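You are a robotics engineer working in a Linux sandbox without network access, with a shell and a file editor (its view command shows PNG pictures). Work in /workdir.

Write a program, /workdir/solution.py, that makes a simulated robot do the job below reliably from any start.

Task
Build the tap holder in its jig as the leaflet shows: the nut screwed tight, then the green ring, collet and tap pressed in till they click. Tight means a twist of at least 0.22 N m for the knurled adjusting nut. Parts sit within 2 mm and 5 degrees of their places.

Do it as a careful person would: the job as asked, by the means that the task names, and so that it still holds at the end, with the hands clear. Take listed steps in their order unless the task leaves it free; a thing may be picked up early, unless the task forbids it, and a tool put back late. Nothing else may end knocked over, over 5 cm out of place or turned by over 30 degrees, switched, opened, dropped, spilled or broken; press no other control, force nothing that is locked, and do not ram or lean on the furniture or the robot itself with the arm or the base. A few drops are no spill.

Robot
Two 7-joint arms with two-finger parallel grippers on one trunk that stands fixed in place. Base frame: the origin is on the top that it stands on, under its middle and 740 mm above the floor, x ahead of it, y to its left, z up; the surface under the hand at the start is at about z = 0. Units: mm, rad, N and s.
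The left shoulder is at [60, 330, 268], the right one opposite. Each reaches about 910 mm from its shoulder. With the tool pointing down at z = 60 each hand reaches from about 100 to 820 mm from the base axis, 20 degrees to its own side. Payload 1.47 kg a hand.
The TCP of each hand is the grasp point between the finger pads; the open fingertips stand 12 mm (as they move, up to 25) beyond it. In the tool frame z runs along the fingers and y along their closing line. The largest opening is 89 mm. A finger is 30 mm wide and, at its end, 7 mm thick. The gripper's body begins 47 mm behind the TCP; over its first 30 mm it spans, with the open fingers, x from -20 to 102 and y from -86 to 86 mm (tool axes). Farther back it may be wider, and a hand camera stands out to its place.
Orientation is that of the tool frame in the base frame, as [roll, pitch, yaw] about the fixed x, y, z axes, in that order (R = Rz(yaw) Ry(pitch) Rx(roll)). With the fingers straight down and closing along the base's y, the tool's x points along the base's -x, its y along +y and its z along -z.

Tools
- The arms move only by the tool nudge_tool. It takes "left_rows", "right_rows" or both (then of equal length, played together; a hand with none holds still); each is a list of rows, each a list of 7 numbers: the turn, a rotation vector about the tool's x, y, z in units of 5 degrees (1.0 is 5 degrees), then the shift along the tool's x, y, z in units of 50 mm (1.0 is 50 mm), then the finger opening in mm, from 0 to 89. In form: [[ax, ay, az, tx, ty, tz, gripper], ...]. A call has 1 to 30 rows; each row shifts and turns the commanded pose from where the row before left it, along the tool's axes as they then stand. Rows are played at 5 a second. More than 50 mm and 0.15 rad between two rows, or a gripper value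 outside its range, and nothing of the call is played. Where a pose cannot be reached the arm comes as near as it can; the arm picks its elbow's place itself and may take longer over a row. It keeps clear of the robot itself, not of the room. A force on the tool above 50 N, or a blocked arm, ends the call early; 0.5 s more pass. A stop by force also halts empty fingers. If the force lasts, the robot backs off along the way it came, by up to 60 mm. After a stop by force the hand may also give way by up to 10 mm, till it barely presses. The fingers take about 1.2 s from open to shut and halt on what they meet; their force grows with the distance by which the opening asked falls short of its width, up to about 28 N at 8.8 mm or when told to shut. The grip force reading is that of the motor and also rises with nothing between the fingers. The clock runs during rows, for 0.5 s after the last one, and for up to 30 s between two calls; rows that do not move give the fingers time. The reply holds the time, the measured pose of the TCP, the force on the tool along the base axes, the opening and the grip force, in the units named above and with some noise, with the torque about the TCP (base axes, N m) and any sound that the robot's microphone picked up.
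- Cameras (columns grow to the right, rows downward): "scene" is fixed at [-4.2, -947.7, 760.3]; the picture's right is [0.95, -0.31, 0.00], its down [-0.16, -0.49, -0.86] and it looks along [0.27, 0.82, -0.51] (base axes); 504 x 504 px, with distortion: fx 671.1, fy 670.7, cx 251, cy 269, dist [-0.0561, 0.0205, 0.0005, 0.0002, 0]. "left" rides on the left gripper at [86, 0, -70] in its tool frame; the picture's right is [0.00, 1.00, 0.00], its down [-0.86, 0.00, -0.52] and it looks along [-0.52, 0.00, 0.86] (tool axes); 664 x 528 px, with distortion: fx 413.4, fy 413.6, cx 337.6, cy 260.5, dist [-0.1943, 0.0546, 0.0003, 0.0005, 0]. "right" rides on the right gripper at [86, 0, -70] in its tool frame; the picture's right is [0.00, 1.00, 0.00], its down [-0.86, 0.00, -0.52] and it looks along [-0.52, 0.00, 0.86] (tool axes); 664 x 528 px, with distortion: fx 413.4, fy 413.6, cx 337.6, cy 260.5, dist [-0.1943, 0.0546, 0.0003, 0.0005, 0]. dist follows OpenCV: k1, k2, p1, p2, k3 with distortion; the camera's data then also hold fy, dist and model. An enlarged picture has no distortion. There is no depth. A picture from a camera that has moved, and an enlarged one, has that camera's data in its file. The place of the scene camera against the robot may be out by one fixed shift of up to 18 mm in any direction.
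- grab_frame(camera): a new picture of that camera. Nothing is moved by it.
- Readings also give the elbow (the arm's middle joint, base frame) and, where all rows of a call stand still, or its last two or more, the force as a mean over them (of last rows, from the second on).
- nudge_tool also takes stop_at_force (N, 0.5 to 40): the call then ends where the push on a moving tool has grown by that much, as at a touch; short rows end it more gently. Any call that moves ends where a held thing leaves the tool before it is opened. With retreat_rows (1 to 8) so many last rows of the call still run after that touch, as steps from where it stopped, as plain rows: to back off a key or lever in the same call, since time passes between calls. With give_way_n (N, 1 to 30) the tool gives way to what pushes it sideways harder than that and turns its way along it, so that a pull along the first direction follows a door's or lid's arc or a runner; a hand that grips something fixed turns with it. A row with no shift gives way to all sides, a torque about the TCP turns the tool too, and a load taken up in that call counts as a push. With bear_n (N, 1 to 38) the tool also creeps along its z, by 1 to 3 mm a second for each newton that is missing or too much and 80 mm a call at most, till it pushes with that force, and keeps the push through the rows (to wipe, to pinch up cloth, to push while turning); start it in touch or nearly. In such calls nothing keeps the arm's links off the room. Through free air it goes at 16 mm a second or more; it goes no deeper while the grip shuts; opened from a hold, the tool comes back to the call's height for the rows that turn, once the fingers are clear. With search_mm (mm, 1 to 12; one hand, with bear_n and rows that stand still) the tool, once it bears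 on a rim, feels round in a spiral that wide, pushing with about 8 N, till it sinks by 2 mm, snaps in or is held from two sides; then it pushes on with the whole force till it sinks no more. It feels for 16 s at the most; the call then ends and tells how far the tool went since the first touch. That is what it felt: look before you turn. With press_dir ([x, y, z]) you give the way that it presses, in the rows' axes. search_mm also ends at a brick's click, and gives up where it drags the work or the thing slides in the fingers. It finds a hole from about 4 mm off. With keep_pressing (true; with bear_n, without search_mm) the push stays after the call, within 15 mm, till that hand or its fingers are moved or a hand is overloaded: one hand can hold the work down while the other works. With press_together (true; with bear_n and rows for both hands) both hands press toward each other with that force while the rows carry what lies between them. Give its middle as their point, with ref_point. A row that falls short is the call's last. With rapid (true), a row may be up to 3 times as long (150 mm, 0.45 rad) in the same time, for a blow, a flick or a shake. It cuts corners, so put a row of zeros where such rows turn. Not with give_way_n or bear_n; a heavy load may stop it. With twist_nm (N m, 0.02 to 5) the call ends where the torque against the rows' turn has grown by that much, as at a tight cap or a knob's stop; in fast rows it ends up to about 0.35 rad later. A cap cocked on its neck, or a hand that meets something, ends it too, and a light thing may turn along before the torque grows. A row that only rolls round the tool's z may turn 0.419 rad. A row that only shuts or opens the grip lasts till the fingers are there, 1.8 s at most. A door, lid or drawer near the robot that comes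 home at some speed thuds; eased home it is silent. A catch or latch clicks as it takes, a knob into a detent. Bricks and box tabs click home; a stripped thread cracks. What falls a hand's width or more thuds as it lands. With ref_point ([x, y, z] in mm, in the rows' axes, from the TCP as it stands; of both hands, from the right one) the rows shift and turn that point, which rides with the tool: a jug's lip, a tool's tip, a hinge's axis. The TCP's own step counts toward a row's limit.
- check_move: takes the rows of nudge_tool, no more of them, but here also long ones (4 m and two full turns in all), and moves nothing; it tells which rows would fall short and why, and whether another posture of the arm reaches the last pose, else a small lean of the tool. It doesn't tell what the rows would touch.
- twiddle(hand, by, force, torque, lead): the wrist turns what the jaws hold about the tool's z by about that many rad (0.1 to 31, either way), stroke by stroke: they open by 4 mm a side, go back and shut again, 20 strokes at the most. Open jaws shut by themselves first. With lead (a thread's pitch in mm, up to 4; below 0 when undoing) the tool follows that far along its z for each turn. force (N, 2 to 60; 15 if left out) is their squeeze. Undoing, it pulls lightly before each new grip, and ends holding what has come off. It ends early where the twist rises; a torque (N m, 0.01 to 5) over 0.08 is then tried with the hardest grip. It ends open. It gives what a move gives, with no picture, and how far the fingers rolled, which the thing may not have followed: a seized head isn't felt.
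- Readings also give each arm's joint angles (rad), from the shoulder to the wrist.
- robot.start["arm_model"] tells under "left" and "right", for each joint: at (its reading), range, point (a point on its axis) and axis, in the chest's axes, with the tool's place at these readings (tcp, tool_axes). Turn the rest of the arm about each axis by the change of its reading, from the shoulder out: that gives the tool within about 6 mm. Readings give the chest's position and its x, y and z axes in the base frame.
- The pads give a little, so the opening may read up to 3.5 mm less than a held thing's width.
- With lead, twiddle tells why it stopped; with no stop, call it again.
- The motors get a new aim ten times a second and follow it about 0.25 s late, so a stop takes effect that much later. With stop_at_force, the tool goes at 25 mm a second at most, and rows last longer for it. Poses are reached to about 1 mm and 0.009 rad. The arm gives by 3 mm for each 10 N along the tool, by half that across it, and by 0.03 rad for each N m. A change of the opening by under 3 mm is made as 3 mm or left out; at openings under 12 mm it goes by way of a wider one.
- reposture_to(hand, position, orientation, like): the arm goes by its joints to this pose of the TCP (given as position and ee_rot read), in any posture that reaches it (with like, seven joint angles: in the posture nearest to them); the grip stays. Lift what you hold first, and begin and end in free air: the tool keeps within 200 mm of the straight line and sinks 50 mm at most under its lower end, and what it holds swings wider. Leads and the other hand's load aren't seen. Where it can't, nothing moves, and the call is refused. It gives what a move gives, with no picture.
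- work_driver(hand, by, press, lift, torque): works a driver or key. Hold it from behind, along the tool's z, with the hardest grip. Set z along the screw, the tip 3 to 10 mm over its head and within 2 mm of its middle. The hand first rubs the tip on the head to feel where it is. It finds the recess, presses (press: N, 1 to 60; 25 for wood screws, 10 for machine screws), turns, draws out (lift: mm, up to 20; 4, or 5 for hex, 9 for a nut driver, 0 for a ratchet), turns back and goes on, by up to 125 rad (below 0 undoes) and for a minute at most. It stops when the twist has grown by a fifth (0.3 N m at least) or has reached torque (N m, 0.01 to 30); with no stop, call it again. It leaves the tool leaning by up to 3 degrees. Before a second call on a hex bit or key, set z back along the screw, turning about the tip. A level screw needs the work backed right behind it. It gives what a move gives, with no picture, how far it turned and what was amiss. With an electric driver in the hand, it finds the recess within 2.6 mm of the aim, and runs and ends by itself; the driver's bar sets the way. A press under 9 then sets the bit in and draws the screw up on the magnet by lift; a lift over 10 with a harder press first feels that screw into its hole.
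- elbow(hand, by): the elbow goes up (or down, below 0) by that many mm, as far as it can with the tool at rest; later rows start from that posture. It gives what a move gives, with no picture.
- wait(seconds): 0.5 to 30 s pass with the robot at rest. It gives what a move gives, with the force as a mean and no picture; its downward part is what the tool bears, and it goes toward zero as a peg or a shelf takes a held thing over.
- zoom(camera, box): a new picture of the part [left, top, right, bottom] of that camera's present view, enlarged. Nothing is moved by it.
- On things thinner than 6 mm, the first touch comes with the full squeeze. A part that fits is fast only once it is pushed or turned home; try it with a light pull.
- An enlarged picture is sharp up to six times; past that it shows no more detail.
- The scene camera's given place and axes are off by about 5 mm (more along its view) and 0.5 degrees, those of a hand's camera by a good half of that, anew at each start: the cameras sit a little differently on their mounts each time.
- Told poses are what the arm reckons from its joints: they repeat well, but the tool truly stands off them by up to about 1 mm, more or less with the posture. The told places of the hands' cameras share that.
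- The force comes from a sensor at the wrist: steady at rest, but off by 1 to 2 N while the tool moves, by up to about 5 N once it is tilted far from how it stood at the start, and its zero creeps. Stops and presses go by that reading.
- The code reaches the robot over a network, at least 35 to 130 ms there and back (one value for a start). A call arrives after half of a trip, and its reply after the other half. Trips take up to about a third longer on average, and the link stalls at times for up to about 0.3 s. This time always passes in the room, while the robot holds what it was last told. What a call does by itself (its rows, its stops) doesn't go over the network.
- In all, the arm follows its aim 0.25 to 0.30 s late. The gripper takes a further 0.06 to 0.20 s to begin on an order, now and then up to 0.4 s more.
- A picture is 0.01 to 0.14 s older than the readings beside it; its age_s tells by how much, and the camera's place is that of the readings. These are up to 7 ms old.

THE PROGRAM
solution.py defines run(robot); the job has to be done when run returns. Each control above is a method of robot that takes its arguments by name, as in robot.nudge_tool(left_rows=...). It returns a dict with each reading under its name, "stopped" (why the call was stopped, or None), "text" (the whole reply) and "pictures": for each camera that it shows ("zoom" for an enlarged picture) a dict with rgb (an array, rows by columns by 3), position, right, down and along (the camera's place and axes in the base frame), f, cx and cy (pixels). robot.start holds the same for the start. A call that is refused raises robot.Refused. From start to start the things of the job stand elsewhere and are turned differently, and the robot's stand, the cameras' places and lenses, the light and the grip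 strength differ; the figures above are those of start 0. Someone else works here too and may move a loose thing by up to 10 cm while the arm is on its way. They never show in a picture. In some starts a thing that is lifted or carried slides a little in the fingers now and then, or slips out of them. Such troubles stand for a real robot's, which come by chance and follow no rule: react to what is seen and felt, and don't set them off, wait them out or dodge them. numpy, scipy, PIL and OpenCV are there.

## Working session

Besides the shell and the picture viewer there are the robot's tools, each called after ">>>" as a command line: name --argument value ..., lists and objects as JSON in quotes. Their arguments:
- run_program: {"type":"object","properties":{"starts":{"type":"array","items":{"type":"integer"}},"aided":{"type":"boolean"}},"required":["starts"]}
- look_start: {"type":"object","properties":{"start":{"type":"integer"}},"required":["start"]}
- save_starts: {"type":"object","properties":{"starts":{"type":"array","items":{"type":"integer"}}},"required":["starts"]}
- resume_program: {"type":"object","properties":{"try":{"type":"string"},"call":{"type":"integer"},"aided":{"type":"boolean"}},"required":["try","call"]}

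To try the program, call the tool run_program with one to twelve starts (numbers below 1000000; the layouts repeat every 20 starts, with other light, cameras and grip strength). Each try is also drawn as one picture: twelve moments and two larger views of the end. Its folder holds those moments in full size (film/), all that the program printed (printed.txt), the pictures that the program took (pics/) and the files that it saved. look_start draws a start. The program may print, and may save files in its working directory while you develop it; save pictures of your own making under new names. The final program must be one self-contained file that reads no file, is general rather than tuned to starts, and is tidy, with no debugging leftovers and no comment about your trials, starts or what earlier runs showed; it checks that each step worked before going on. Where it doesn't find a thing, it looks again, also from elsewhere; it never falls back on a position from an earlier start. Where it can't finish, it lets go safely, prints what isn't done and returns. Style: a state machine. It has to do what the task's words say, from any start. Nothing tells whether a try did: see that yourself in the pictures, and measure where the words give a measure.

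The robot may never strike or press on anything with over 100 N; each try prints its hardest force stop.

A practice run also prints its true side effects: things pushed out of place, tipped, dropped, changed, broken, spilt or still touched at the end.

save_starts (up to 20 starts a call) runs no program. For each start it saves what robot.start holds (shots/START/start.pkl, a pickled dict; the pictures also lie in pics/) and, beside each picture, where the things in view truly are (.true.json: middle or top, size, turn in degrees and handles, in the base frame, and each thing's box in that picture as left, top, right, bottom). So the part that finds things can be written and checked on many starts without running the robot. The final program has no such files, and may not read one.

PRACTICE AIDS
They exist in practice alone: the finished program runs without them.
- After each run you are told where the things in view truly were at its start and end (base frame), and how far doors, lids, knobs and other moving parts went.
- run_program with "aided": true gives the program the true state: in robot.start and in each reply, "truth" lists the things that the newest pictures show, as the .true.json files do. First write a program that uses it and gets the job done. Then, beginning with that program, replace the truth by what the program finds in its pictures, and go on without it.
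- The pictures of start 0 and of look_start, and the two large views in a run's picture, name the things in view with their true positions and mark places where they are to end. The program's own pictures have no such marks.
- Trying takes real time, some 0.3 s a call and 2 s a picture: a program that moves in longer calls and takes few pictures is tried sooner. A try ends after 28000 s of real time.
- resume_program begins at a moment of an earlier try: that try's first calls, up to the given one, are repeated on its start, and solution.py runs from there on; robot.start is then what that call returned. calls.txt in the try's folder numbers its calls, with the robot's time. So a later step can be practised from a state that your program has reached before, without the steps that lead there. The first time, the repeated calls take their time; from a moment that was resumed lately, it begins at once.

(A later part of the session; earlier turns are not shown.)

```bash
cd /workdir; mkdir -p dev; cat > dev/lib0.py <<'E'
import numpy as np, pickle, time
from scipy.spatial.transform import Rotation as Rot
from PIL import Image
np.set_printoptions(precision=2, suppress=True, linewidth=200)
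def Rz(a): return Rot.from_euler('z',a).as_matrix()
def Ry(a): return Rot.from_euler('y',a).as_matrix()
def Rx(a): return Rot.from_euler('x',a).as_matrix()
D0=np.diag([-1.,1.,-1.])
def down(yaw=0.,pitch=0.): return Rz(yaw)@Ry(-pitch)@D0
CAMP=np.array([86.,0,-70]); CAMA=np.array([-.5165,0,.8563])
class Rig:
    def __init__(s,robot):
        s.r=robot; s.last=robot.start; s.grip={'left':89,'right':89}; s.n=0
    def pose(s,h):
        return np.array(s.last[h+'_position'],float),Rot.from_euler('xyz',s.last[h+'_ee_rot']).as_matrix()
    def rows(s,p0,R0,p1,R1,g,step=40.,ang=.14):
        rv=Rot.from_matrix(R0.T@R1).as_rotvec()
        n=int(max(1,np.ceil(np.linalg.norm(p1-p0)/step),np.ceil(np.linalg.norm(rv)/ang)))
        out=[];R=R0
        for i in range(n):
            out.append([*(rv/n/np.radians(5)),*(R.T@(p1-p0)/n/50),g]); R=R@Rot.from_rotvec(rv/n).as_matrix()
        return [[float(x) for x in r] for r in out]
    def call(s,name,**k):
        r=getattr(s.r,name)(**k)
        if 'clock' in r and 'left_position' in r: s.last=r
        return r
    def go(s,h,p,R=None,g=None,step=40.,ang=.14,tail=0,**k):
        p0,R0=s.pose(h); R=R0 if R is None else R
        if g is not None: s.grip[h]=g
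        rows=s.rows(p0,R0,np.array(p,float),R,s.grip[h],step,ang)+[[0,0,0,0,0,0,s.grip[h]]]*tail
        while rows:
            r=s.call('nudge_tool',**{h+'_rows':rows[:30]},**k); rows=rows[30:]
            if r['stopped']: print('STOP',r['stopped']); break
        p1,R1=s.pose(h)
        print('go',h,np.array(p,float),'err',p1-p,np.degrees(Rot.from_matrix(R1@R.T).as_rotvec()),'F',r[h+'_wrist_force'],'w',r[h+'_grip_width'],'t',r['clock'])
        return r
    def aim(s,h,target,dist,R):
        p=np.array(target)-R@(CAMP+CAMA*dist)
        return s.go(h,p,R)
    def save(s,name,pic):
        Image.fromarray(pic['rgb']).save(name+'.png'); pickle.dump(pic,open(name+'.pkl','wb'))
    def shot(s,cam,name):
        r=s.call('grab_frame',camera=cam); pic=r['pictures'][cam]; s.save(name,pic); return pic
    def zoom(s,cam,box,name):
        r=s.call('zoom',camera=cam,box=[int(b) for b in box]); pic=r['pictures']['zoom']; s.save(name,pic); return pic
def proj(pic,P):
    d=np.array(P,float)-pic['position']; z=d@pic['along']; x=d@pic['right']/z; y=d@pic['down']/z
    if 'dist' in pic and pic['dist'] is not None:
        k1,k2,p1,p2,k3=pic['dist']; r2=x*x+y*y; s=1+k1*r2+k2*r2*r2+k3*r2**3
        x,y=x*s+2*p1*x*y+p2*(r2+2*x*x),y*s+p1*(r2+2*y*y)+2*p2*x*y
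    return np.stack([pic['cx']+pic['f']*x,pic['cy']+pic.get('fy',pic['f'])*y],-1)
E
cat > dev/e1.py <<'E'
def run(robot):
    g=Rig(robot)
    print([a for a in dir(robot) if not a.startswith('_')])
    t=time.time()
    r=g.go('right',[386,-250,300])
    print(time.time()-t); print(r['text']); print(r.keys(), r['pictures'].keys())
    r=g.go('left',[400,250,380],down(np.radians(12),np.radians(20)))
    r=g.aim('left',[596,279,150],330,down(np.radians(12),np.radians(20)))
    t=time.time()
    pic=g.shot('left','leaf')
    print(time.time()-t)
    for i,b in enumerate([[60,60,260,220],[230,60,430,220],[400,60,600,220],[60,200,260,360],[230,200,430,360],[400,200,600,360]]):
        t=time.time()
        z=g.zoom('left',b,'leaf%d'%i)
        print(time.time()-t,{k:(v if k!='rgb' else v.shape) for k,v in z.items()})
E
cat dev/lib0.py dev/e1.py > solution.py
```

```text
(no output)
```

>>> run_program --starts '[0]' --aided true

```text
start 0: the program ran to its end; ended at 7 s after 10 calls; force stops 0; side effects: none; picture: runs/003_start0/film.png
truly, at the start (base frame, mm): holder body middle [489.0, 120.0, 24.0], turned 89.0 degrees; friction disc middle [293.0, 355.0, 22.0], turned -83.0 degrees; drive ring middle [227.0, 270.0, 25.0], turned -83.0 degrees; friction disc middle [218.0, 346.0, 22.0], turned -83.0 degrees; pressure plate middle [297.0, -139.0, 23.0], turned -111.0 degrees; wave spring middle [302.0, 279.0, 23.0], turned -83.0 degrees; wave spring middle [271.0, -210.0, 23.0], turned -111.0 degrees; slip washer middle [311.0, 204.0, 22.0], turned -83.0 degrees; knurled adjusting nut middle [324.0, -68.0, 26.0], turned -111.0 degrees; size ring middle [294.0, 59.0, 11.0], turned 108.0 degrees; tap collet middle [358.0, -205.0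, 21.0], turned 9.0 degrees; machine tap middle [342.0, -237.0, 53.0], turned -111.0 degrees; fittings board middle [333.0, -153.0, 16.0], turned -111.0 degrees; leaflet middle [596.0, 279.0, 133.0], turned -78.0 degrees; ring board middle [265.0, 275.0, 13.0], turned -83.0 degrees; screw carton middle [680.0, 660.0, 30.0], turned -82.0 degrees
truly, at the end (base frame, mm): holder body middle [489.0, 120.0, 24.0], turned 89.0 degrees; friction disc middle [293.0, 355.0, 22.0], turned -83.0 degrees; drive ring middle [227.0, 270.0, 25.0], turned -83.0 degrees; friction disc middle [218.0, 346.0, 22.0], turned -83.0 degrees; pressure plate middle [297.0, -139.0, 23.0], turned -111.0 degrees; wave spring middle [302.0, 279.0, 23.0], turned -83.0 degrees; wave spring middle [271.0, -210.0, 23.0], turned -111.0 degrees; slip washer middle [311.0, 204.0, 22.0], turned -83.0 degrees; knurled adjusting nut middle [324.0, -68.0, 26.0], turned -111.0 degrees; size ring middle [294.0, 59.0, 11.0], turned 108.0 degrees; tap collet middle [358.0, -205.0, 21.0], turned 9.0 degrees; machine tap middle [342.0, -237.0, 53.0], turned -111.0 degrees; leaflet middle [596.0, 279.0, 133.0], turned -78.0 degrees; fittings board middle [333.0, -153.0, 16.0], turned -111.0 degrees; ring board middle [265.0, 275.0, 13.0], turned -83.0 degrees; tap box middle [670.0, -320.0, 11.0], turned -86.0 degrees
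ip_width: 88.9
right_grasp_force: 0.0
right_joint angles: [0.508, -0.504, -0.215, 2.295, -0.105, 1.339, -2.798]
right_elbow: [-19.0, -386.9, 548.9]
right joints allow a turn about the tool's z of: [6.283, -1.571]
chest position: [-0.0, -0.0, 268.0]
chest axes: [[1.0, -0.0001, 0.0], [0.0001, 1.0, 0.0], [0.0, 0.0, 1.0]]
dict_keys(['stopped', 'text', 'clock', 'left_position', 'left_ee_rot', 'left_wrist_force', 'left_torque', 'left_grip_width', 'left_grasp_force', 'left_joint angles', 'left_elbow', 'right_position', 'right_ee_rot', 'right_wrist_force', 'right_torque', 'right_grip_width', 'right_grasp_force', 'right_joint angles', 'right_elbow', "right joints allow a turn about the tool's z of", 'chest position', 'chest axes', 'truth', 'pictures']) dict_keys([])
go left [400. 250. 380.] err [-0.3  0.5 -0.4] [0.06 0.13 0.15] F [0.1, -0.3, -0.4] w 88.9 t 3.5
go left [447.26 247.39 320.88] err [ 0.34 -0.59 -0.18] [0.04 0.25 0.04] F [0.2, 0.0, -0.4] w 88.9 t 4.6
1.5278210639953613
1.496790885925293 {'position': array([344.6, 225.9, 358. ]), 'right': array([-0.21,  0.98,  0.  ]), 'down': array([0.62, 0.13, 0.78]), 'along': array([ 0.76,  0.16, -0.63]), 'f': 1133.6, 'cx': 878.6, 'cy': 634.8, 'age_s': 0.069, 'rgb': (524, 664, 3)}
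1.4797897338867188 {'position': array([344.6, 225.8, 357.8]), 'right': array([-0.21,  0.98,  0.  ]), 'down': array([0.62, 0.13, 0.78]), 'along': array([ 0.76,  0.16, -0.63]), 'f': 1252.4, 'cx': 357.2, 'cy': 646.4, 'age_s': 0.076, 'rgb': (524, 664, 3)}
1.2316842079162598 {'position': array([344.6, 225.8, 357.9]), 'right': array([-0.21,  0.98,  0.  ]), 'down': array([0.62, 0.13, 0.78]), 'along': array([ 0.76,  0.16, -0.63]), 'f': 1151.6, 'cx': -172.1, 'cy': 636.8, 'age_s': 0.082, 'rgb': (524, 664, 3)}
1.4176135063171387 {'position': array([344.6, 225.8, 357.9]), 'right': array([-0.21,  0.98,  0.  ]), 'down': array([0.62, 0.13, 0.78]), 'along': array([ 0.76,  0.16, -0.63]), 'f': 1189.3, 'cx': 888.9, 'cy': 198.9, 'age_s': 0.065, 'rgb': (524, 664, 3)}
1.3112783432006836 {'position': array([344.6, 225.8, 357.9]), 'right': array([-0.21,  0.98,  0.  ]), 'down': array([0.62, 0.13, 0.78]), 'along': array([ 0.76,  0.16, -0.63]), 'f': 1323.3, 'cx': 357.5, 'cy': 197.0, 'age_s': 0.062, 'rgb': (524, 664, 3)}
1.3630847930908203 {'position': array([344.6, 225.8, 357.9]), 'right': array([-0.21,  0.98,  0.  ]), 'down': array([0.62, 0.13, 0.78]), 'along': array([ 0.76,  0.16, -0.63]), 'f': 1216.6, 'cx': -184.5, 'cy': 198.1, 'age_s': 0.068, 'rgb': (524, 664, 3)}
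```

```bash
cd /workdir; ls -R runs/003_start0 | head -60; cat runs/003_start0/calls.txt | cut -c1-200; head -30 runs/003_start0/printed.txt; cat > dev/mont.py <<'E'
import sys
from PIL import Image
out,cols=sys.argv[1],int(sys.argv[2]); ims=[Image.open(f) for f in sys.argv[3:]]
w=max(i.width for i in ims);h=max(i.height for i in ims)
M=Image.new('RGB',(w*cols,h*((len(ims)+cols-1)//cols)))
for k,i in enumerate(ims): M.paste(i,(w*(k%cols),h*(k//cols)))
M.save(out)
E
python3 dev/mont.py view/a.png 3 $(find runs/003_start0 -name 'leaf[0-5].png'|sort)
```

```text
runs/003_start0:
calls.txt
film
film.png
leaf.pkl
leaf.png
leaf0.pkl
leaf0.png
leaf1.pkl
leaf1.png
leaf2.pkl
leaf2.png
leaf3.pkl
leaf3.png
leaf4.pkl
leaf4.png
leaf5.pkl
leaf5.png
pics
printed.txt
solution.py

runs/003_start0/film:
00_0s.png
01_0s.png
02_0s.png
03_5s.png
04_5s.png
05_5s.png
06_5s.png
07_5s.png
08_5s.png
09_7s.png
10_7s.png
11_7s.png

runs/003_start0/pics:
000_left.json
000_left.png
000_right.json
000_right.png
000_scene.json
000_scene.png
004_left.json
004_left.png
005_zoom.json
005_zoom.png
007_zoom.json
007_zoom.png
008_zoom.json
008_zoom.png
009_zoom.json
009_zoom.png
010_zoom.json
010_zoom.png
011_zoom.json
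011_zoom.png
1 1.8 s nudge_tool
2 3.5 s nudge_tool
3 4.6 s nudge_tool
4 4.7 s grab_frame
5 5.0 s zoom
6 5.4 s zoom
7 5.7 s zoom
8 6.0 s zoom
9 6.4 s zoom
10 6.7 s zoom
['Refused', 'start']
go right [ 386. -250.  300.] err [0.2 0.  0. ] [ 0.11 -0.    0.  ] F [0.1, 0.0, 0.1] w 88.9 t 1.8
1.6499032974243164
clock: 1.8
left_position: [452.1, 410.4, 319.3]
left_ee_rot: [3.142, 0.0, -3.14]
left_wrist_force: [0.1, -0.1, 0.0]
left_torque: [0.02, 0.01, 0.0]
left_grip_width: 88.9
left_grasp_force: 0.0
left_joint angles: [-1.288, -0.466, 0.874, 2.042, 0.358, 1.422, 2.618]
left_elbow: [70.0, 220.8, 544.9]
right_position: [386.2, -250.0, 300.0]
right_ee_rot: [3.14, 0.002, -3.142]
right_wrist_force: [0.1, 0.0, 0.1]
right_torque: [0.0, 0.02, 0.0]
right_grip_width: 88.9
right_grasp_force: 0.0
right_joint angles: [0.508, -0.504, -0.215, 2.295, -0.105, 1.339, -2.798]
right_elbow: [-19.0, -386.9, 548.9]
right joints allow a turn about the tool's z of: [6.283, -1.571]
chest position: [-0.0, -0.0, 268.0]
chest axes: [[1.0, -0.0001, 0.0], [0.0001, 1.0, 0.0], [0.0, 0.0, 1.0]]
dict_keys(['stopped', 'text', 'clock', 'left_position', 'left_ee_rot', 'left_wrist_force', 'left_torque', 'left_grip_width', 'left_grasp_force', 'left_joint angles', 'left_elbow', 'right_position', 'right_ee_rot', 'right_wrist_force', 'right_torque', 'right_grip_width', 'right_grasp_force', 'right_joint angles', 'right_elbow', "right joints allow a turn about the tool's z of", 'chest position', 'chest axes', 'truth', 'pictures']) dict_keys([])
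go left [400. 250. 380.] err [-0.3  0.5 -0.4] [0.06 0.13 0.15] F [0.1, -0.3, -0.4] w 88.9 t 3.5
go left [447.26 247.39 320.88] err [ 0.34 -0.59 -0.18] [0.04 0.25 0.04] F [0.2, 0.0, -0.4] w 88.9 t 4.6
1.5278210639953613
1.496790885925293 {'position': array([344.6, 225.9, 358. ]), 'right': array([-0.21,  0.98,  0.  ]), 'down': array([0.62, 0.13, 0.78]), 'along': array([ 0.76,  0.16, -0.63]), 'f': 1133.6, 'cx': 878.6, 'cy': 634.8, 'age_s': 0.069, 'rgb': (524, 664, 3)}
1.4797897338867188 {'position': array([344.6, 225.8, 357.8]), 'right': array([-0.21,  0.98,  0.  ]), 'down': array([0.62, 0.13, 0.78]), 'along': array([ 0.76,  0.16, -0.63]), 'f': 1252.4, 'cx': 357.2, 'cy': 646.4, 'age_s': 0.076, 'rgb': (524, 664, 3)}
1.2316842079162598 {'position': array([344.6, 225.8, 357.9]), 'right': array([-0.21,  0.98,  0.  ]), 'down': array([0.62, 0.13, 0.78]), 'along': array([ 0.76,  0.16, -0.63]), 'f': 1151.6, 'cx': -172.1, 'cy': 636.8, 'age_s': 0.082, 'rgb': (524, 664, 3)}
```

View /workdir/view/a.png

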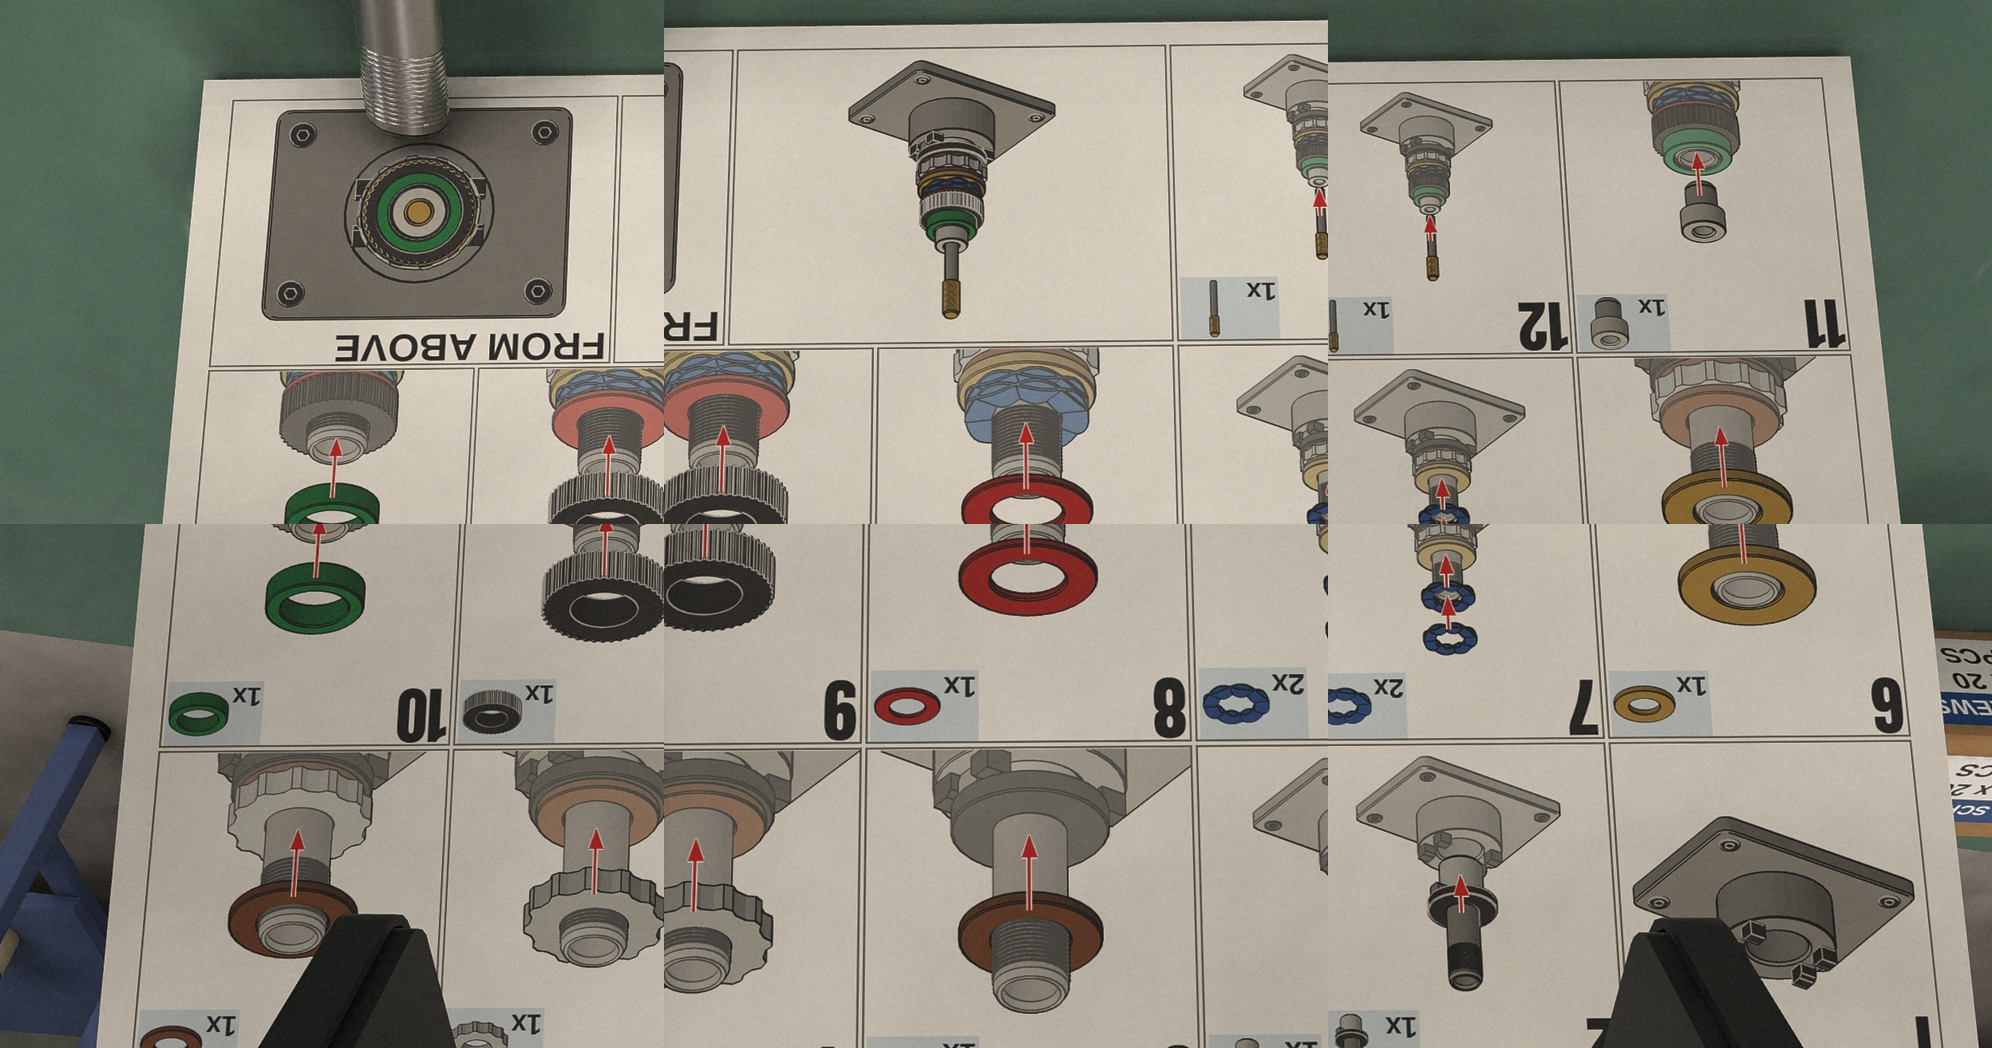

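```bash
cd /workdir; cat >> dev/lib0.py <<'E'
def close(g,h,P,dist,R,name,half=45):
    g.aim(h,P,dist,R)
    p,R=g.pose(h)
    c=g.r.start['pictures'][h]
    w=half*c['f']/dist
    return g.zoom(h,[c['cx']-w*1.257,c['cy']-w,c['cx']+w*1.257,c['cy']+w],name)
def things(robot,name):
    T=robot.start['truth']
    if isinstance(T,dict): T=T.get('things',T)
    return [t for t in T if t['name']==name]
E
cat > dev/e2.py <<'E'
def run(robot):
    g=Rig(robot)
    print(robot.start['truth'])
    d=np.radians
    g.go('left',[380,400,380])
    h='right'
    g.go(h,[300,-60,300])
    V=down(0,d(-31))
    g.aim(h,[345,70,20],300,V); g.shot(h,'over')
    close(g,h,[345,85,30],200,V,'jig_top',60)
    close(g,h,[345,85,30],200,down(d(0),d(10)),'jig_a',50)
    close(g,h,[345,85,30],200,down(d(70),d(10)),'jig_b',50)
    close(g,h,[489,120,24],220,down(d(0),d(0)),'body_a',50)
    close(g,h,[489,120,24],200,down(d(70),d(10)),'body_b',50)
    g.go(h,[350,-100,250],down())
    close(g,h,[358,-205,21],170,V,'collet_top',25)
    close(g,h,[358,-205,21],200,down(d(-50),d(10)),'collet_a',25)
    close(g,h,[342,-237,53],200,down(d(-50),d(20)),'tap_a',50)
    close(g,h,[324,-68,26],170,V,'nut_top',30)
    close(g,h,[324,-68,26],180,down(0,d(20)),'nut_a',30)
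    close(g,h,[297,-139,23],180,down(0,d(20)),'plate_a',30)
    close(g,h,[271,-210,23],180,down(0,d(20)),'wave_a',30)
    close(g,h,[294,59,11],180,down(0,d(10)),'green_a',30)
E
cat dev/lib0.py dev/e2.py > solution.py
```

```text
(no output)
```

>>> run_program --starts '[0]' --aided true

```text
start 0: the program ran to its end; ended at 38 s after 31 calls; force stops 0; side effects: none; picture: runs/004_start0/film.png
truly, at the start (base frame, mm): holder body middle [489.0, 120.0, 24.0], turned 89.0 degrees; friction disc middle [293.0, 355.0, 22.0], turned -83.0 degrees; drive ring middle [227.0, 270.0, 25.0], turned -83.0 degrees; friction disc middle [218.0, 346.0, 22.0], turned -83.0 degrees; pressure plate middle [297.0, -139.0, 23.0], turned -111.0 degrees; wave spring middle [302.0, 279.0, 23.0], turned -83.0 degrees; wave spring middle [271.0, -210.0, 23.0], turned -111.0 degrees; slip washer middle [311.0, 204.0, 22.0], turned -83.0 degrees; knurled adjusting nut middle [324.0, -68.0, 26.0], turned -111.0 degrees; size ring middle [294.0, 59.0, 11.0], turned 108.0 degrees; tap collet middle [358.0, -205.0, 21.0], turned 9.0 degrees; machine tap middle [342.0, -237.0, 53.0], turned -111.0 degrees; fittings board middle [333.0, -153.0, 16.0], turned -111.0 degrees; leaflet middle [596.0, 279.0, 133.0], turned -78.0 degrees; ring board middle [265.0, 275.0, 13.0], turned -83.0 degrees; screw carton middle [680.0, 660.0, 30.0], turned -82.0 degrees
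truly, at the end (base frame, mm): holder body middle [489.0, 120.0, 24.0], turned 89.0 degrees; pressure plate middle [297.0, -139.0, 23.0], turned -111.0 degrees; wave spring middle [302.0, 279.0, 23.0], turned -83.0 degrees; wave spring middle [271.0, -210.0, 23.0], turned -111.0 degrees; slip washer middle [311.0, 204.0, 22.0], turned -83.0 degrees; knurled adjusting nut middle [324.0, -68.0, 26.0], turned -111.0 degrees; size ring middle [294.0, 59.0, 11.0], turned 108.0 degrees; tap collet middle [358.0, -205.0, 21.0], turned -59.0 degrees; machine tap middle [341.0, -236.0, 53.0], turned -111.0 degrees; ring board middle [265.0, 275.0, 13.0], turned -83.0 degrees; fittings board middle [333.0, -152.0, 16.0], turned -111.0 degrees; leaflet middle [596.0, 279.0, 133.0], turned -78.0 degrees
'centre': [342.0, -237.0, 53.0], 'size': [12.0, 12.0, 85.0], 'yaw': -111.0, 'tilt': 0, 'foot_top_z': [10.0, 95.0]}, {'name': 'fittings board', 'centre': [333.0, -153.0, 16.0], 'size': [230.0, 150.0, 32.0], 'yaw': -111.0, 'tilt': 0, 'foot_top_z': [0.0, 32.0]}, {'name': 'leaflet', 'centre': [596.0, 279.0, 133.0], 'size': [420.0, 193.0, 265.0], 'yaw': -78.0, 'tilt': 0, 'foot_top_z': [0.0, 265.0]}, {'name': 'ring board', 'centre': [265.0, 275.0, 13.0], 'size': [230.0, 150.0, 25.0], 'yaw': -83.0, 'tilt': 0, 'foot_top_z': [0.0, 25.0]}, {'name': 'screw carton', 'centre': [680.0, 660.0, 30.0], 'size': [110.0, 70.0, 60.0], 'yaw': -82.0, 'tilt': 0, 'foot_top_z': [0.0, 60.0]}]
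go left [380. 400. 380.] err [0.  0.  0.3] [ 0.11 -0.29 -0.11] F [0.3, -0.3, -0.4] w 88.9 t 1.3
go right [300. -60. 300.] err [-0.6 -0.2  0. ] [-0.   -0.11  0.  ] F [0.2, 0.0, -0.1] w 88.9 t 2.5
go right [382.15  70.   215.71] err [0.05 0.7  0.69] [-0.18  0.11  0.14] F [-0.2, -0.7, 0.7] w 88.9 t 4.2
go right [382.32  85.   125.71] err [ 0.08  0.1  -0.21] [ 0.27  0.11 -0.19] F [0.3, -0.5, -0.3] w 88.9 t 5.8
go right [310.38  85.   126.72] err [-0.18 -0.2   0.08] [-0.26 -0.2   0.16] F [0.0, 0.2, -0.1] w 88.9 t 8.1
go right [333.16  52.47 126.72] err [ 0.64  0.43 -0.82] [0.42 0.06 0.2 ] F [0.0, 0.1, 0.0] w 88.9 t 12.2
go right [461.37 120.   142.39] err [-0.17 -0.9  -0.19] [-0.49  0.17 -0.09] F [0.1, 0.3, 0.1] w 88.9 t 15.1
go right [477.16  87.47 120.72] err [-0.36  0.53 -0.12] [ 0.32 -0.21 -0.14] F [-0.2, 0.4, 0.2] w 88.9 t 17.9
go right [ 350. -100.  250.] err [-0.5 -0.7 -0.5] [ 0.09 -0.23  0.02] F [-0.3, -0.2, 0.0] w 88.9 t 20.7
go right [ 395.37 -205.     86.71] err [-0.77  0.   -0.41] [-0.08  0.28 -0.04] F [0.4, -0.8, 0.0] w 88.9 t 22.5
go right [ 335.75 -178.48  117.72] err [ 0.35 -0.12  0.78] [ 0.   -0.04 -0.1 ] F [0.1, 0.1, 0.1] w 88.9 t 25.1
go right [ 309.29 -198.02  142.24] err [-0.09  0.32 -0.34] [0.29 0.29 0.11] F [-0.3, 0.4, 0.3] w 88.9 t 26.5
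go right [361.37 -68.    91.71] err [ 0.93 -0.6  -0.71] [-0.28 -0.17 -0.04] F [0.1, -1.1, 0.0] w 88.9 t 29.3
go right [288.67 -68.   102.68] err [-0.37  0.3  -0.28] [ 0.19 -0.23 -0.02] F [-0.1, 0.1, 0.4] w 88.9 t 31.7
go right [ 261.67 -139.     99.68] err [-0.17  0.1   0.92] [ 0.03  0.12 -0.02] F [-0.3, 0.8, 0.5] w 88.9 t 33.1
go right [ 235.67 -210.     99.68] err [13.23 35.1   0.52] [-0.3   0.12 -0.02] F [0.1, 0.5, 0.2] w 88.9 t 35.0
go right [272.53  59.    92.65] err [ 0.07 -0.9   1.55] [ 0.2  -0.08 -0.06] F [0.2, 0.2, 0.3] w 88.9 t 38.1
```

```bash
cd /workdir/runs/004_start0; python3 ../../dev/mont.py ../../view/a.png 3 over.png jig_top.png jig_a.png jig_b.png body_a.png body_b.png;  python3 ../../dev/mont.py ../../view/b.png 3 collet_top.png collet_a.png tap_a.png nut_top.png nut_a.png plate_a.png wave_a.png green_a.png
```

```text
(no output)
```

View /workdir/view/a.png

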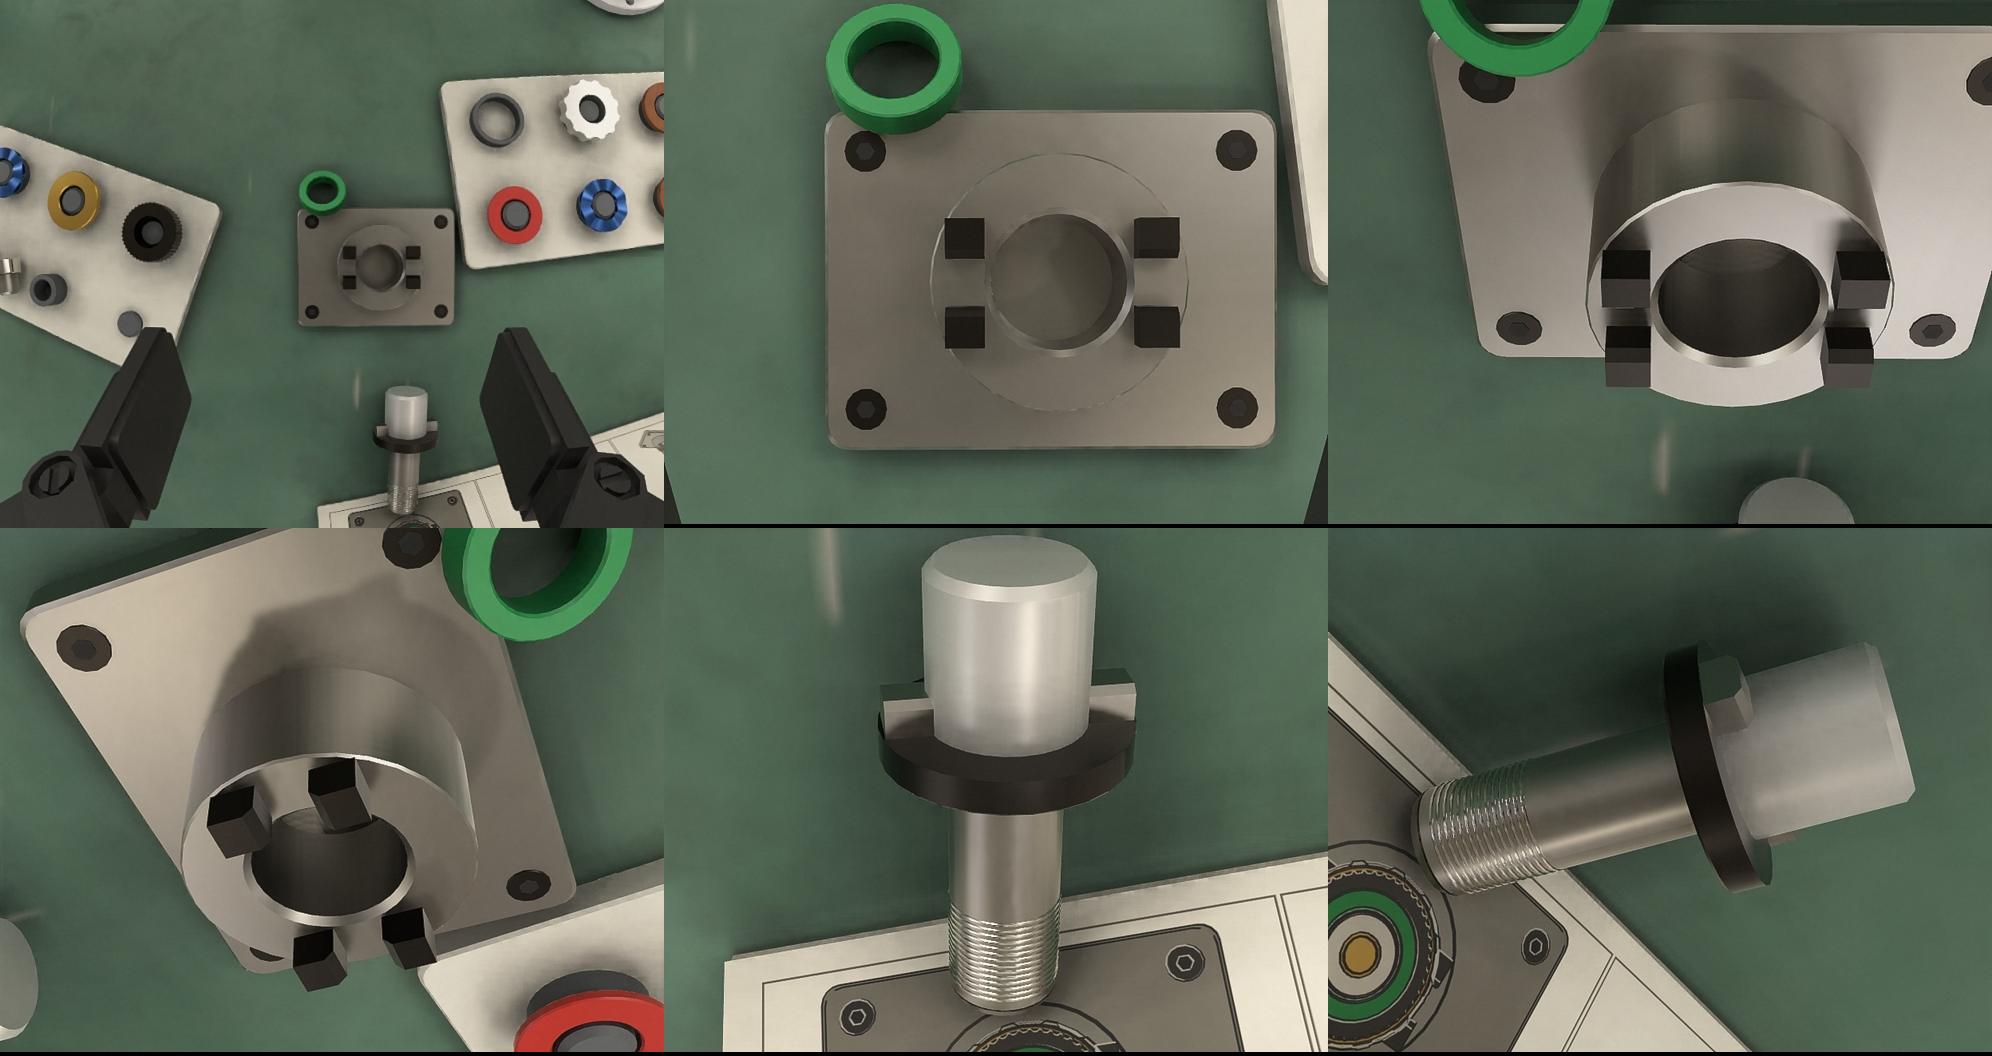

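View /workdir/view/b.png

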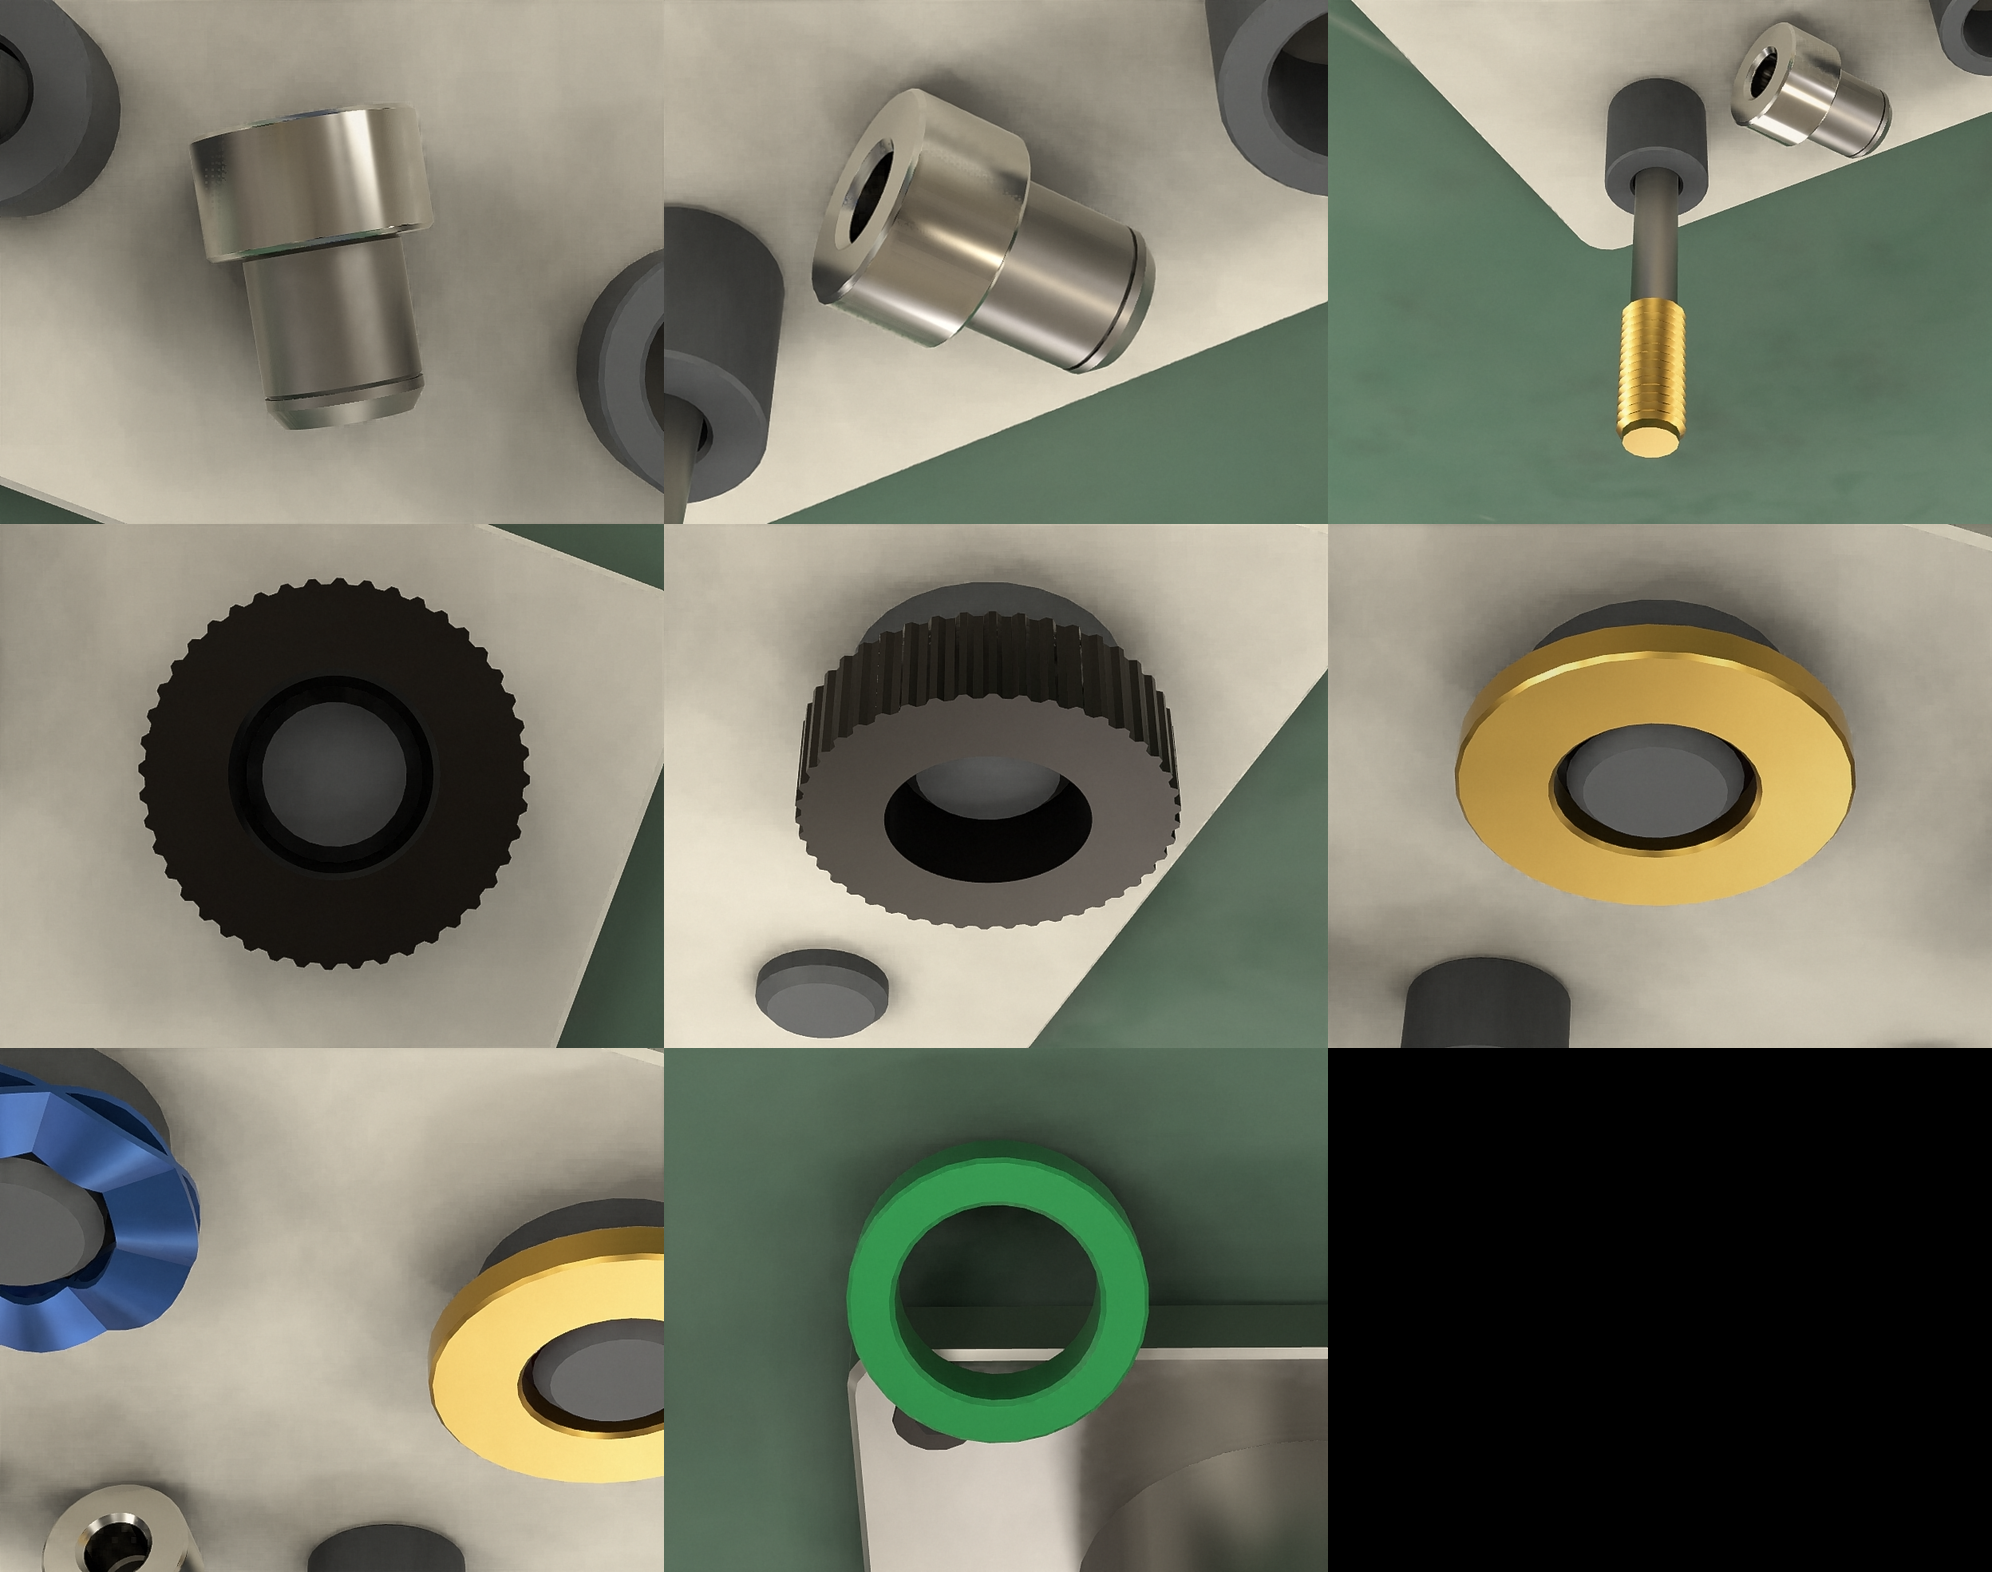

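```bash
cd /workdir; python3 - <<'E'
import re
s=open('dev/lib0.py').read()
s=s.replace("""    def save(s,name,pic):
""","""    def save(s,name,pic):
        pic=dict(pic); pic['state']={k:v for k,v in s.last.items() if k not in ('pictures','text')}
""")
open('dev/lib0.py','w').write(s)
E
cat > dev/e3.py <<'E'
def run(robot):
    g=Rig(robot)
    d=np.radians
    # drift test
    h='right'
    g.go('left',[380,420,380])
    g.go(h,[400,-100,250])
    for i in range(4):
        r=g.call('nudge_tool',right_rows=[[0,0,0,0,0,0,89]]); print(r['right_position'],r['right_ee_rot'],r['clock'])
    for i in range(4):
        r=g.call('nudge_tool',right_rows=[[0,0,0,0.004,0,0,89]]); print(r['right_position'],r['right_ee_rot'],r['clock'])
    t=time.time(); r=robot.check_move(right_rows=[[0,0,0,4,-3,3,89],[0,0,30,0,0,0,89],[0,0,0,0,9,0,89]]); print(time.time()-t,r)
    # fingertip depth
    g.go(h,[430,-120,60],down())
    for w in (89,70,55,44,35,22,12,0):
        g.go(h,[430,-120,32],down(),g=w,tail=8)
        r=g.go(h,[430,-120,0],down(),step=1.5,stop_at_force=3)
        print('TIP',w,r['right_grip_width'],r['right_position'],r['right_wrist_force'],r['right_grasp_force'])
        if w==89: print(r['text'])
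        r=g.call('wait',seconds=.5)
        print('   ',r['right_position'],r['right_wrist_force'])
        g.go(h,[430,-120,35],down())
    g.go(h,[400,-100,250],g=89)
    J=[325,0,30]
    for k,(y,p) in enumerate([(0,-31),(0,0),(60,0),(-60,0),(120,0),(0,20)]):
        close(g,h,J,230,down(d(y),d(p)),'jig%d'%k,65)
    g.go(h,[330,0,250],down())
    B=[425,207,48]
    close(g,h,B,240,down(d(50),d(35)),'body0',55)
    close(g,h,[425,207,85],190,down(d(50),d(20)),'body1',20)
    close(g,h,B,240,down(d(10),d(35)),'body2',55)
    close(g,h,[425,207,90],170,down(d(20),d(-31)),'body3',30)
    g.go(h,[330,-200,350],down())
    # look at the left gripper
    g.go('left',[330,100,250],down(d(-90)))
    for w in (89,44,0):
        g.go('left',[330,100,250],down(d(0)),g=w,tail=8)
        g.aim(h,[330,100,320],380,down(d(90),d(55)))
        g.zoom(h,[150,60,520,355],'gripS%d'%w)
        g.go('left',[330,100,250],down(d(-90)))
        g.zoom(h,[150,60,520,355],'gripF%d'%w)
E
cat dev/lib0.py dev/e3.py > solution.py
```

```text
(no output)
```

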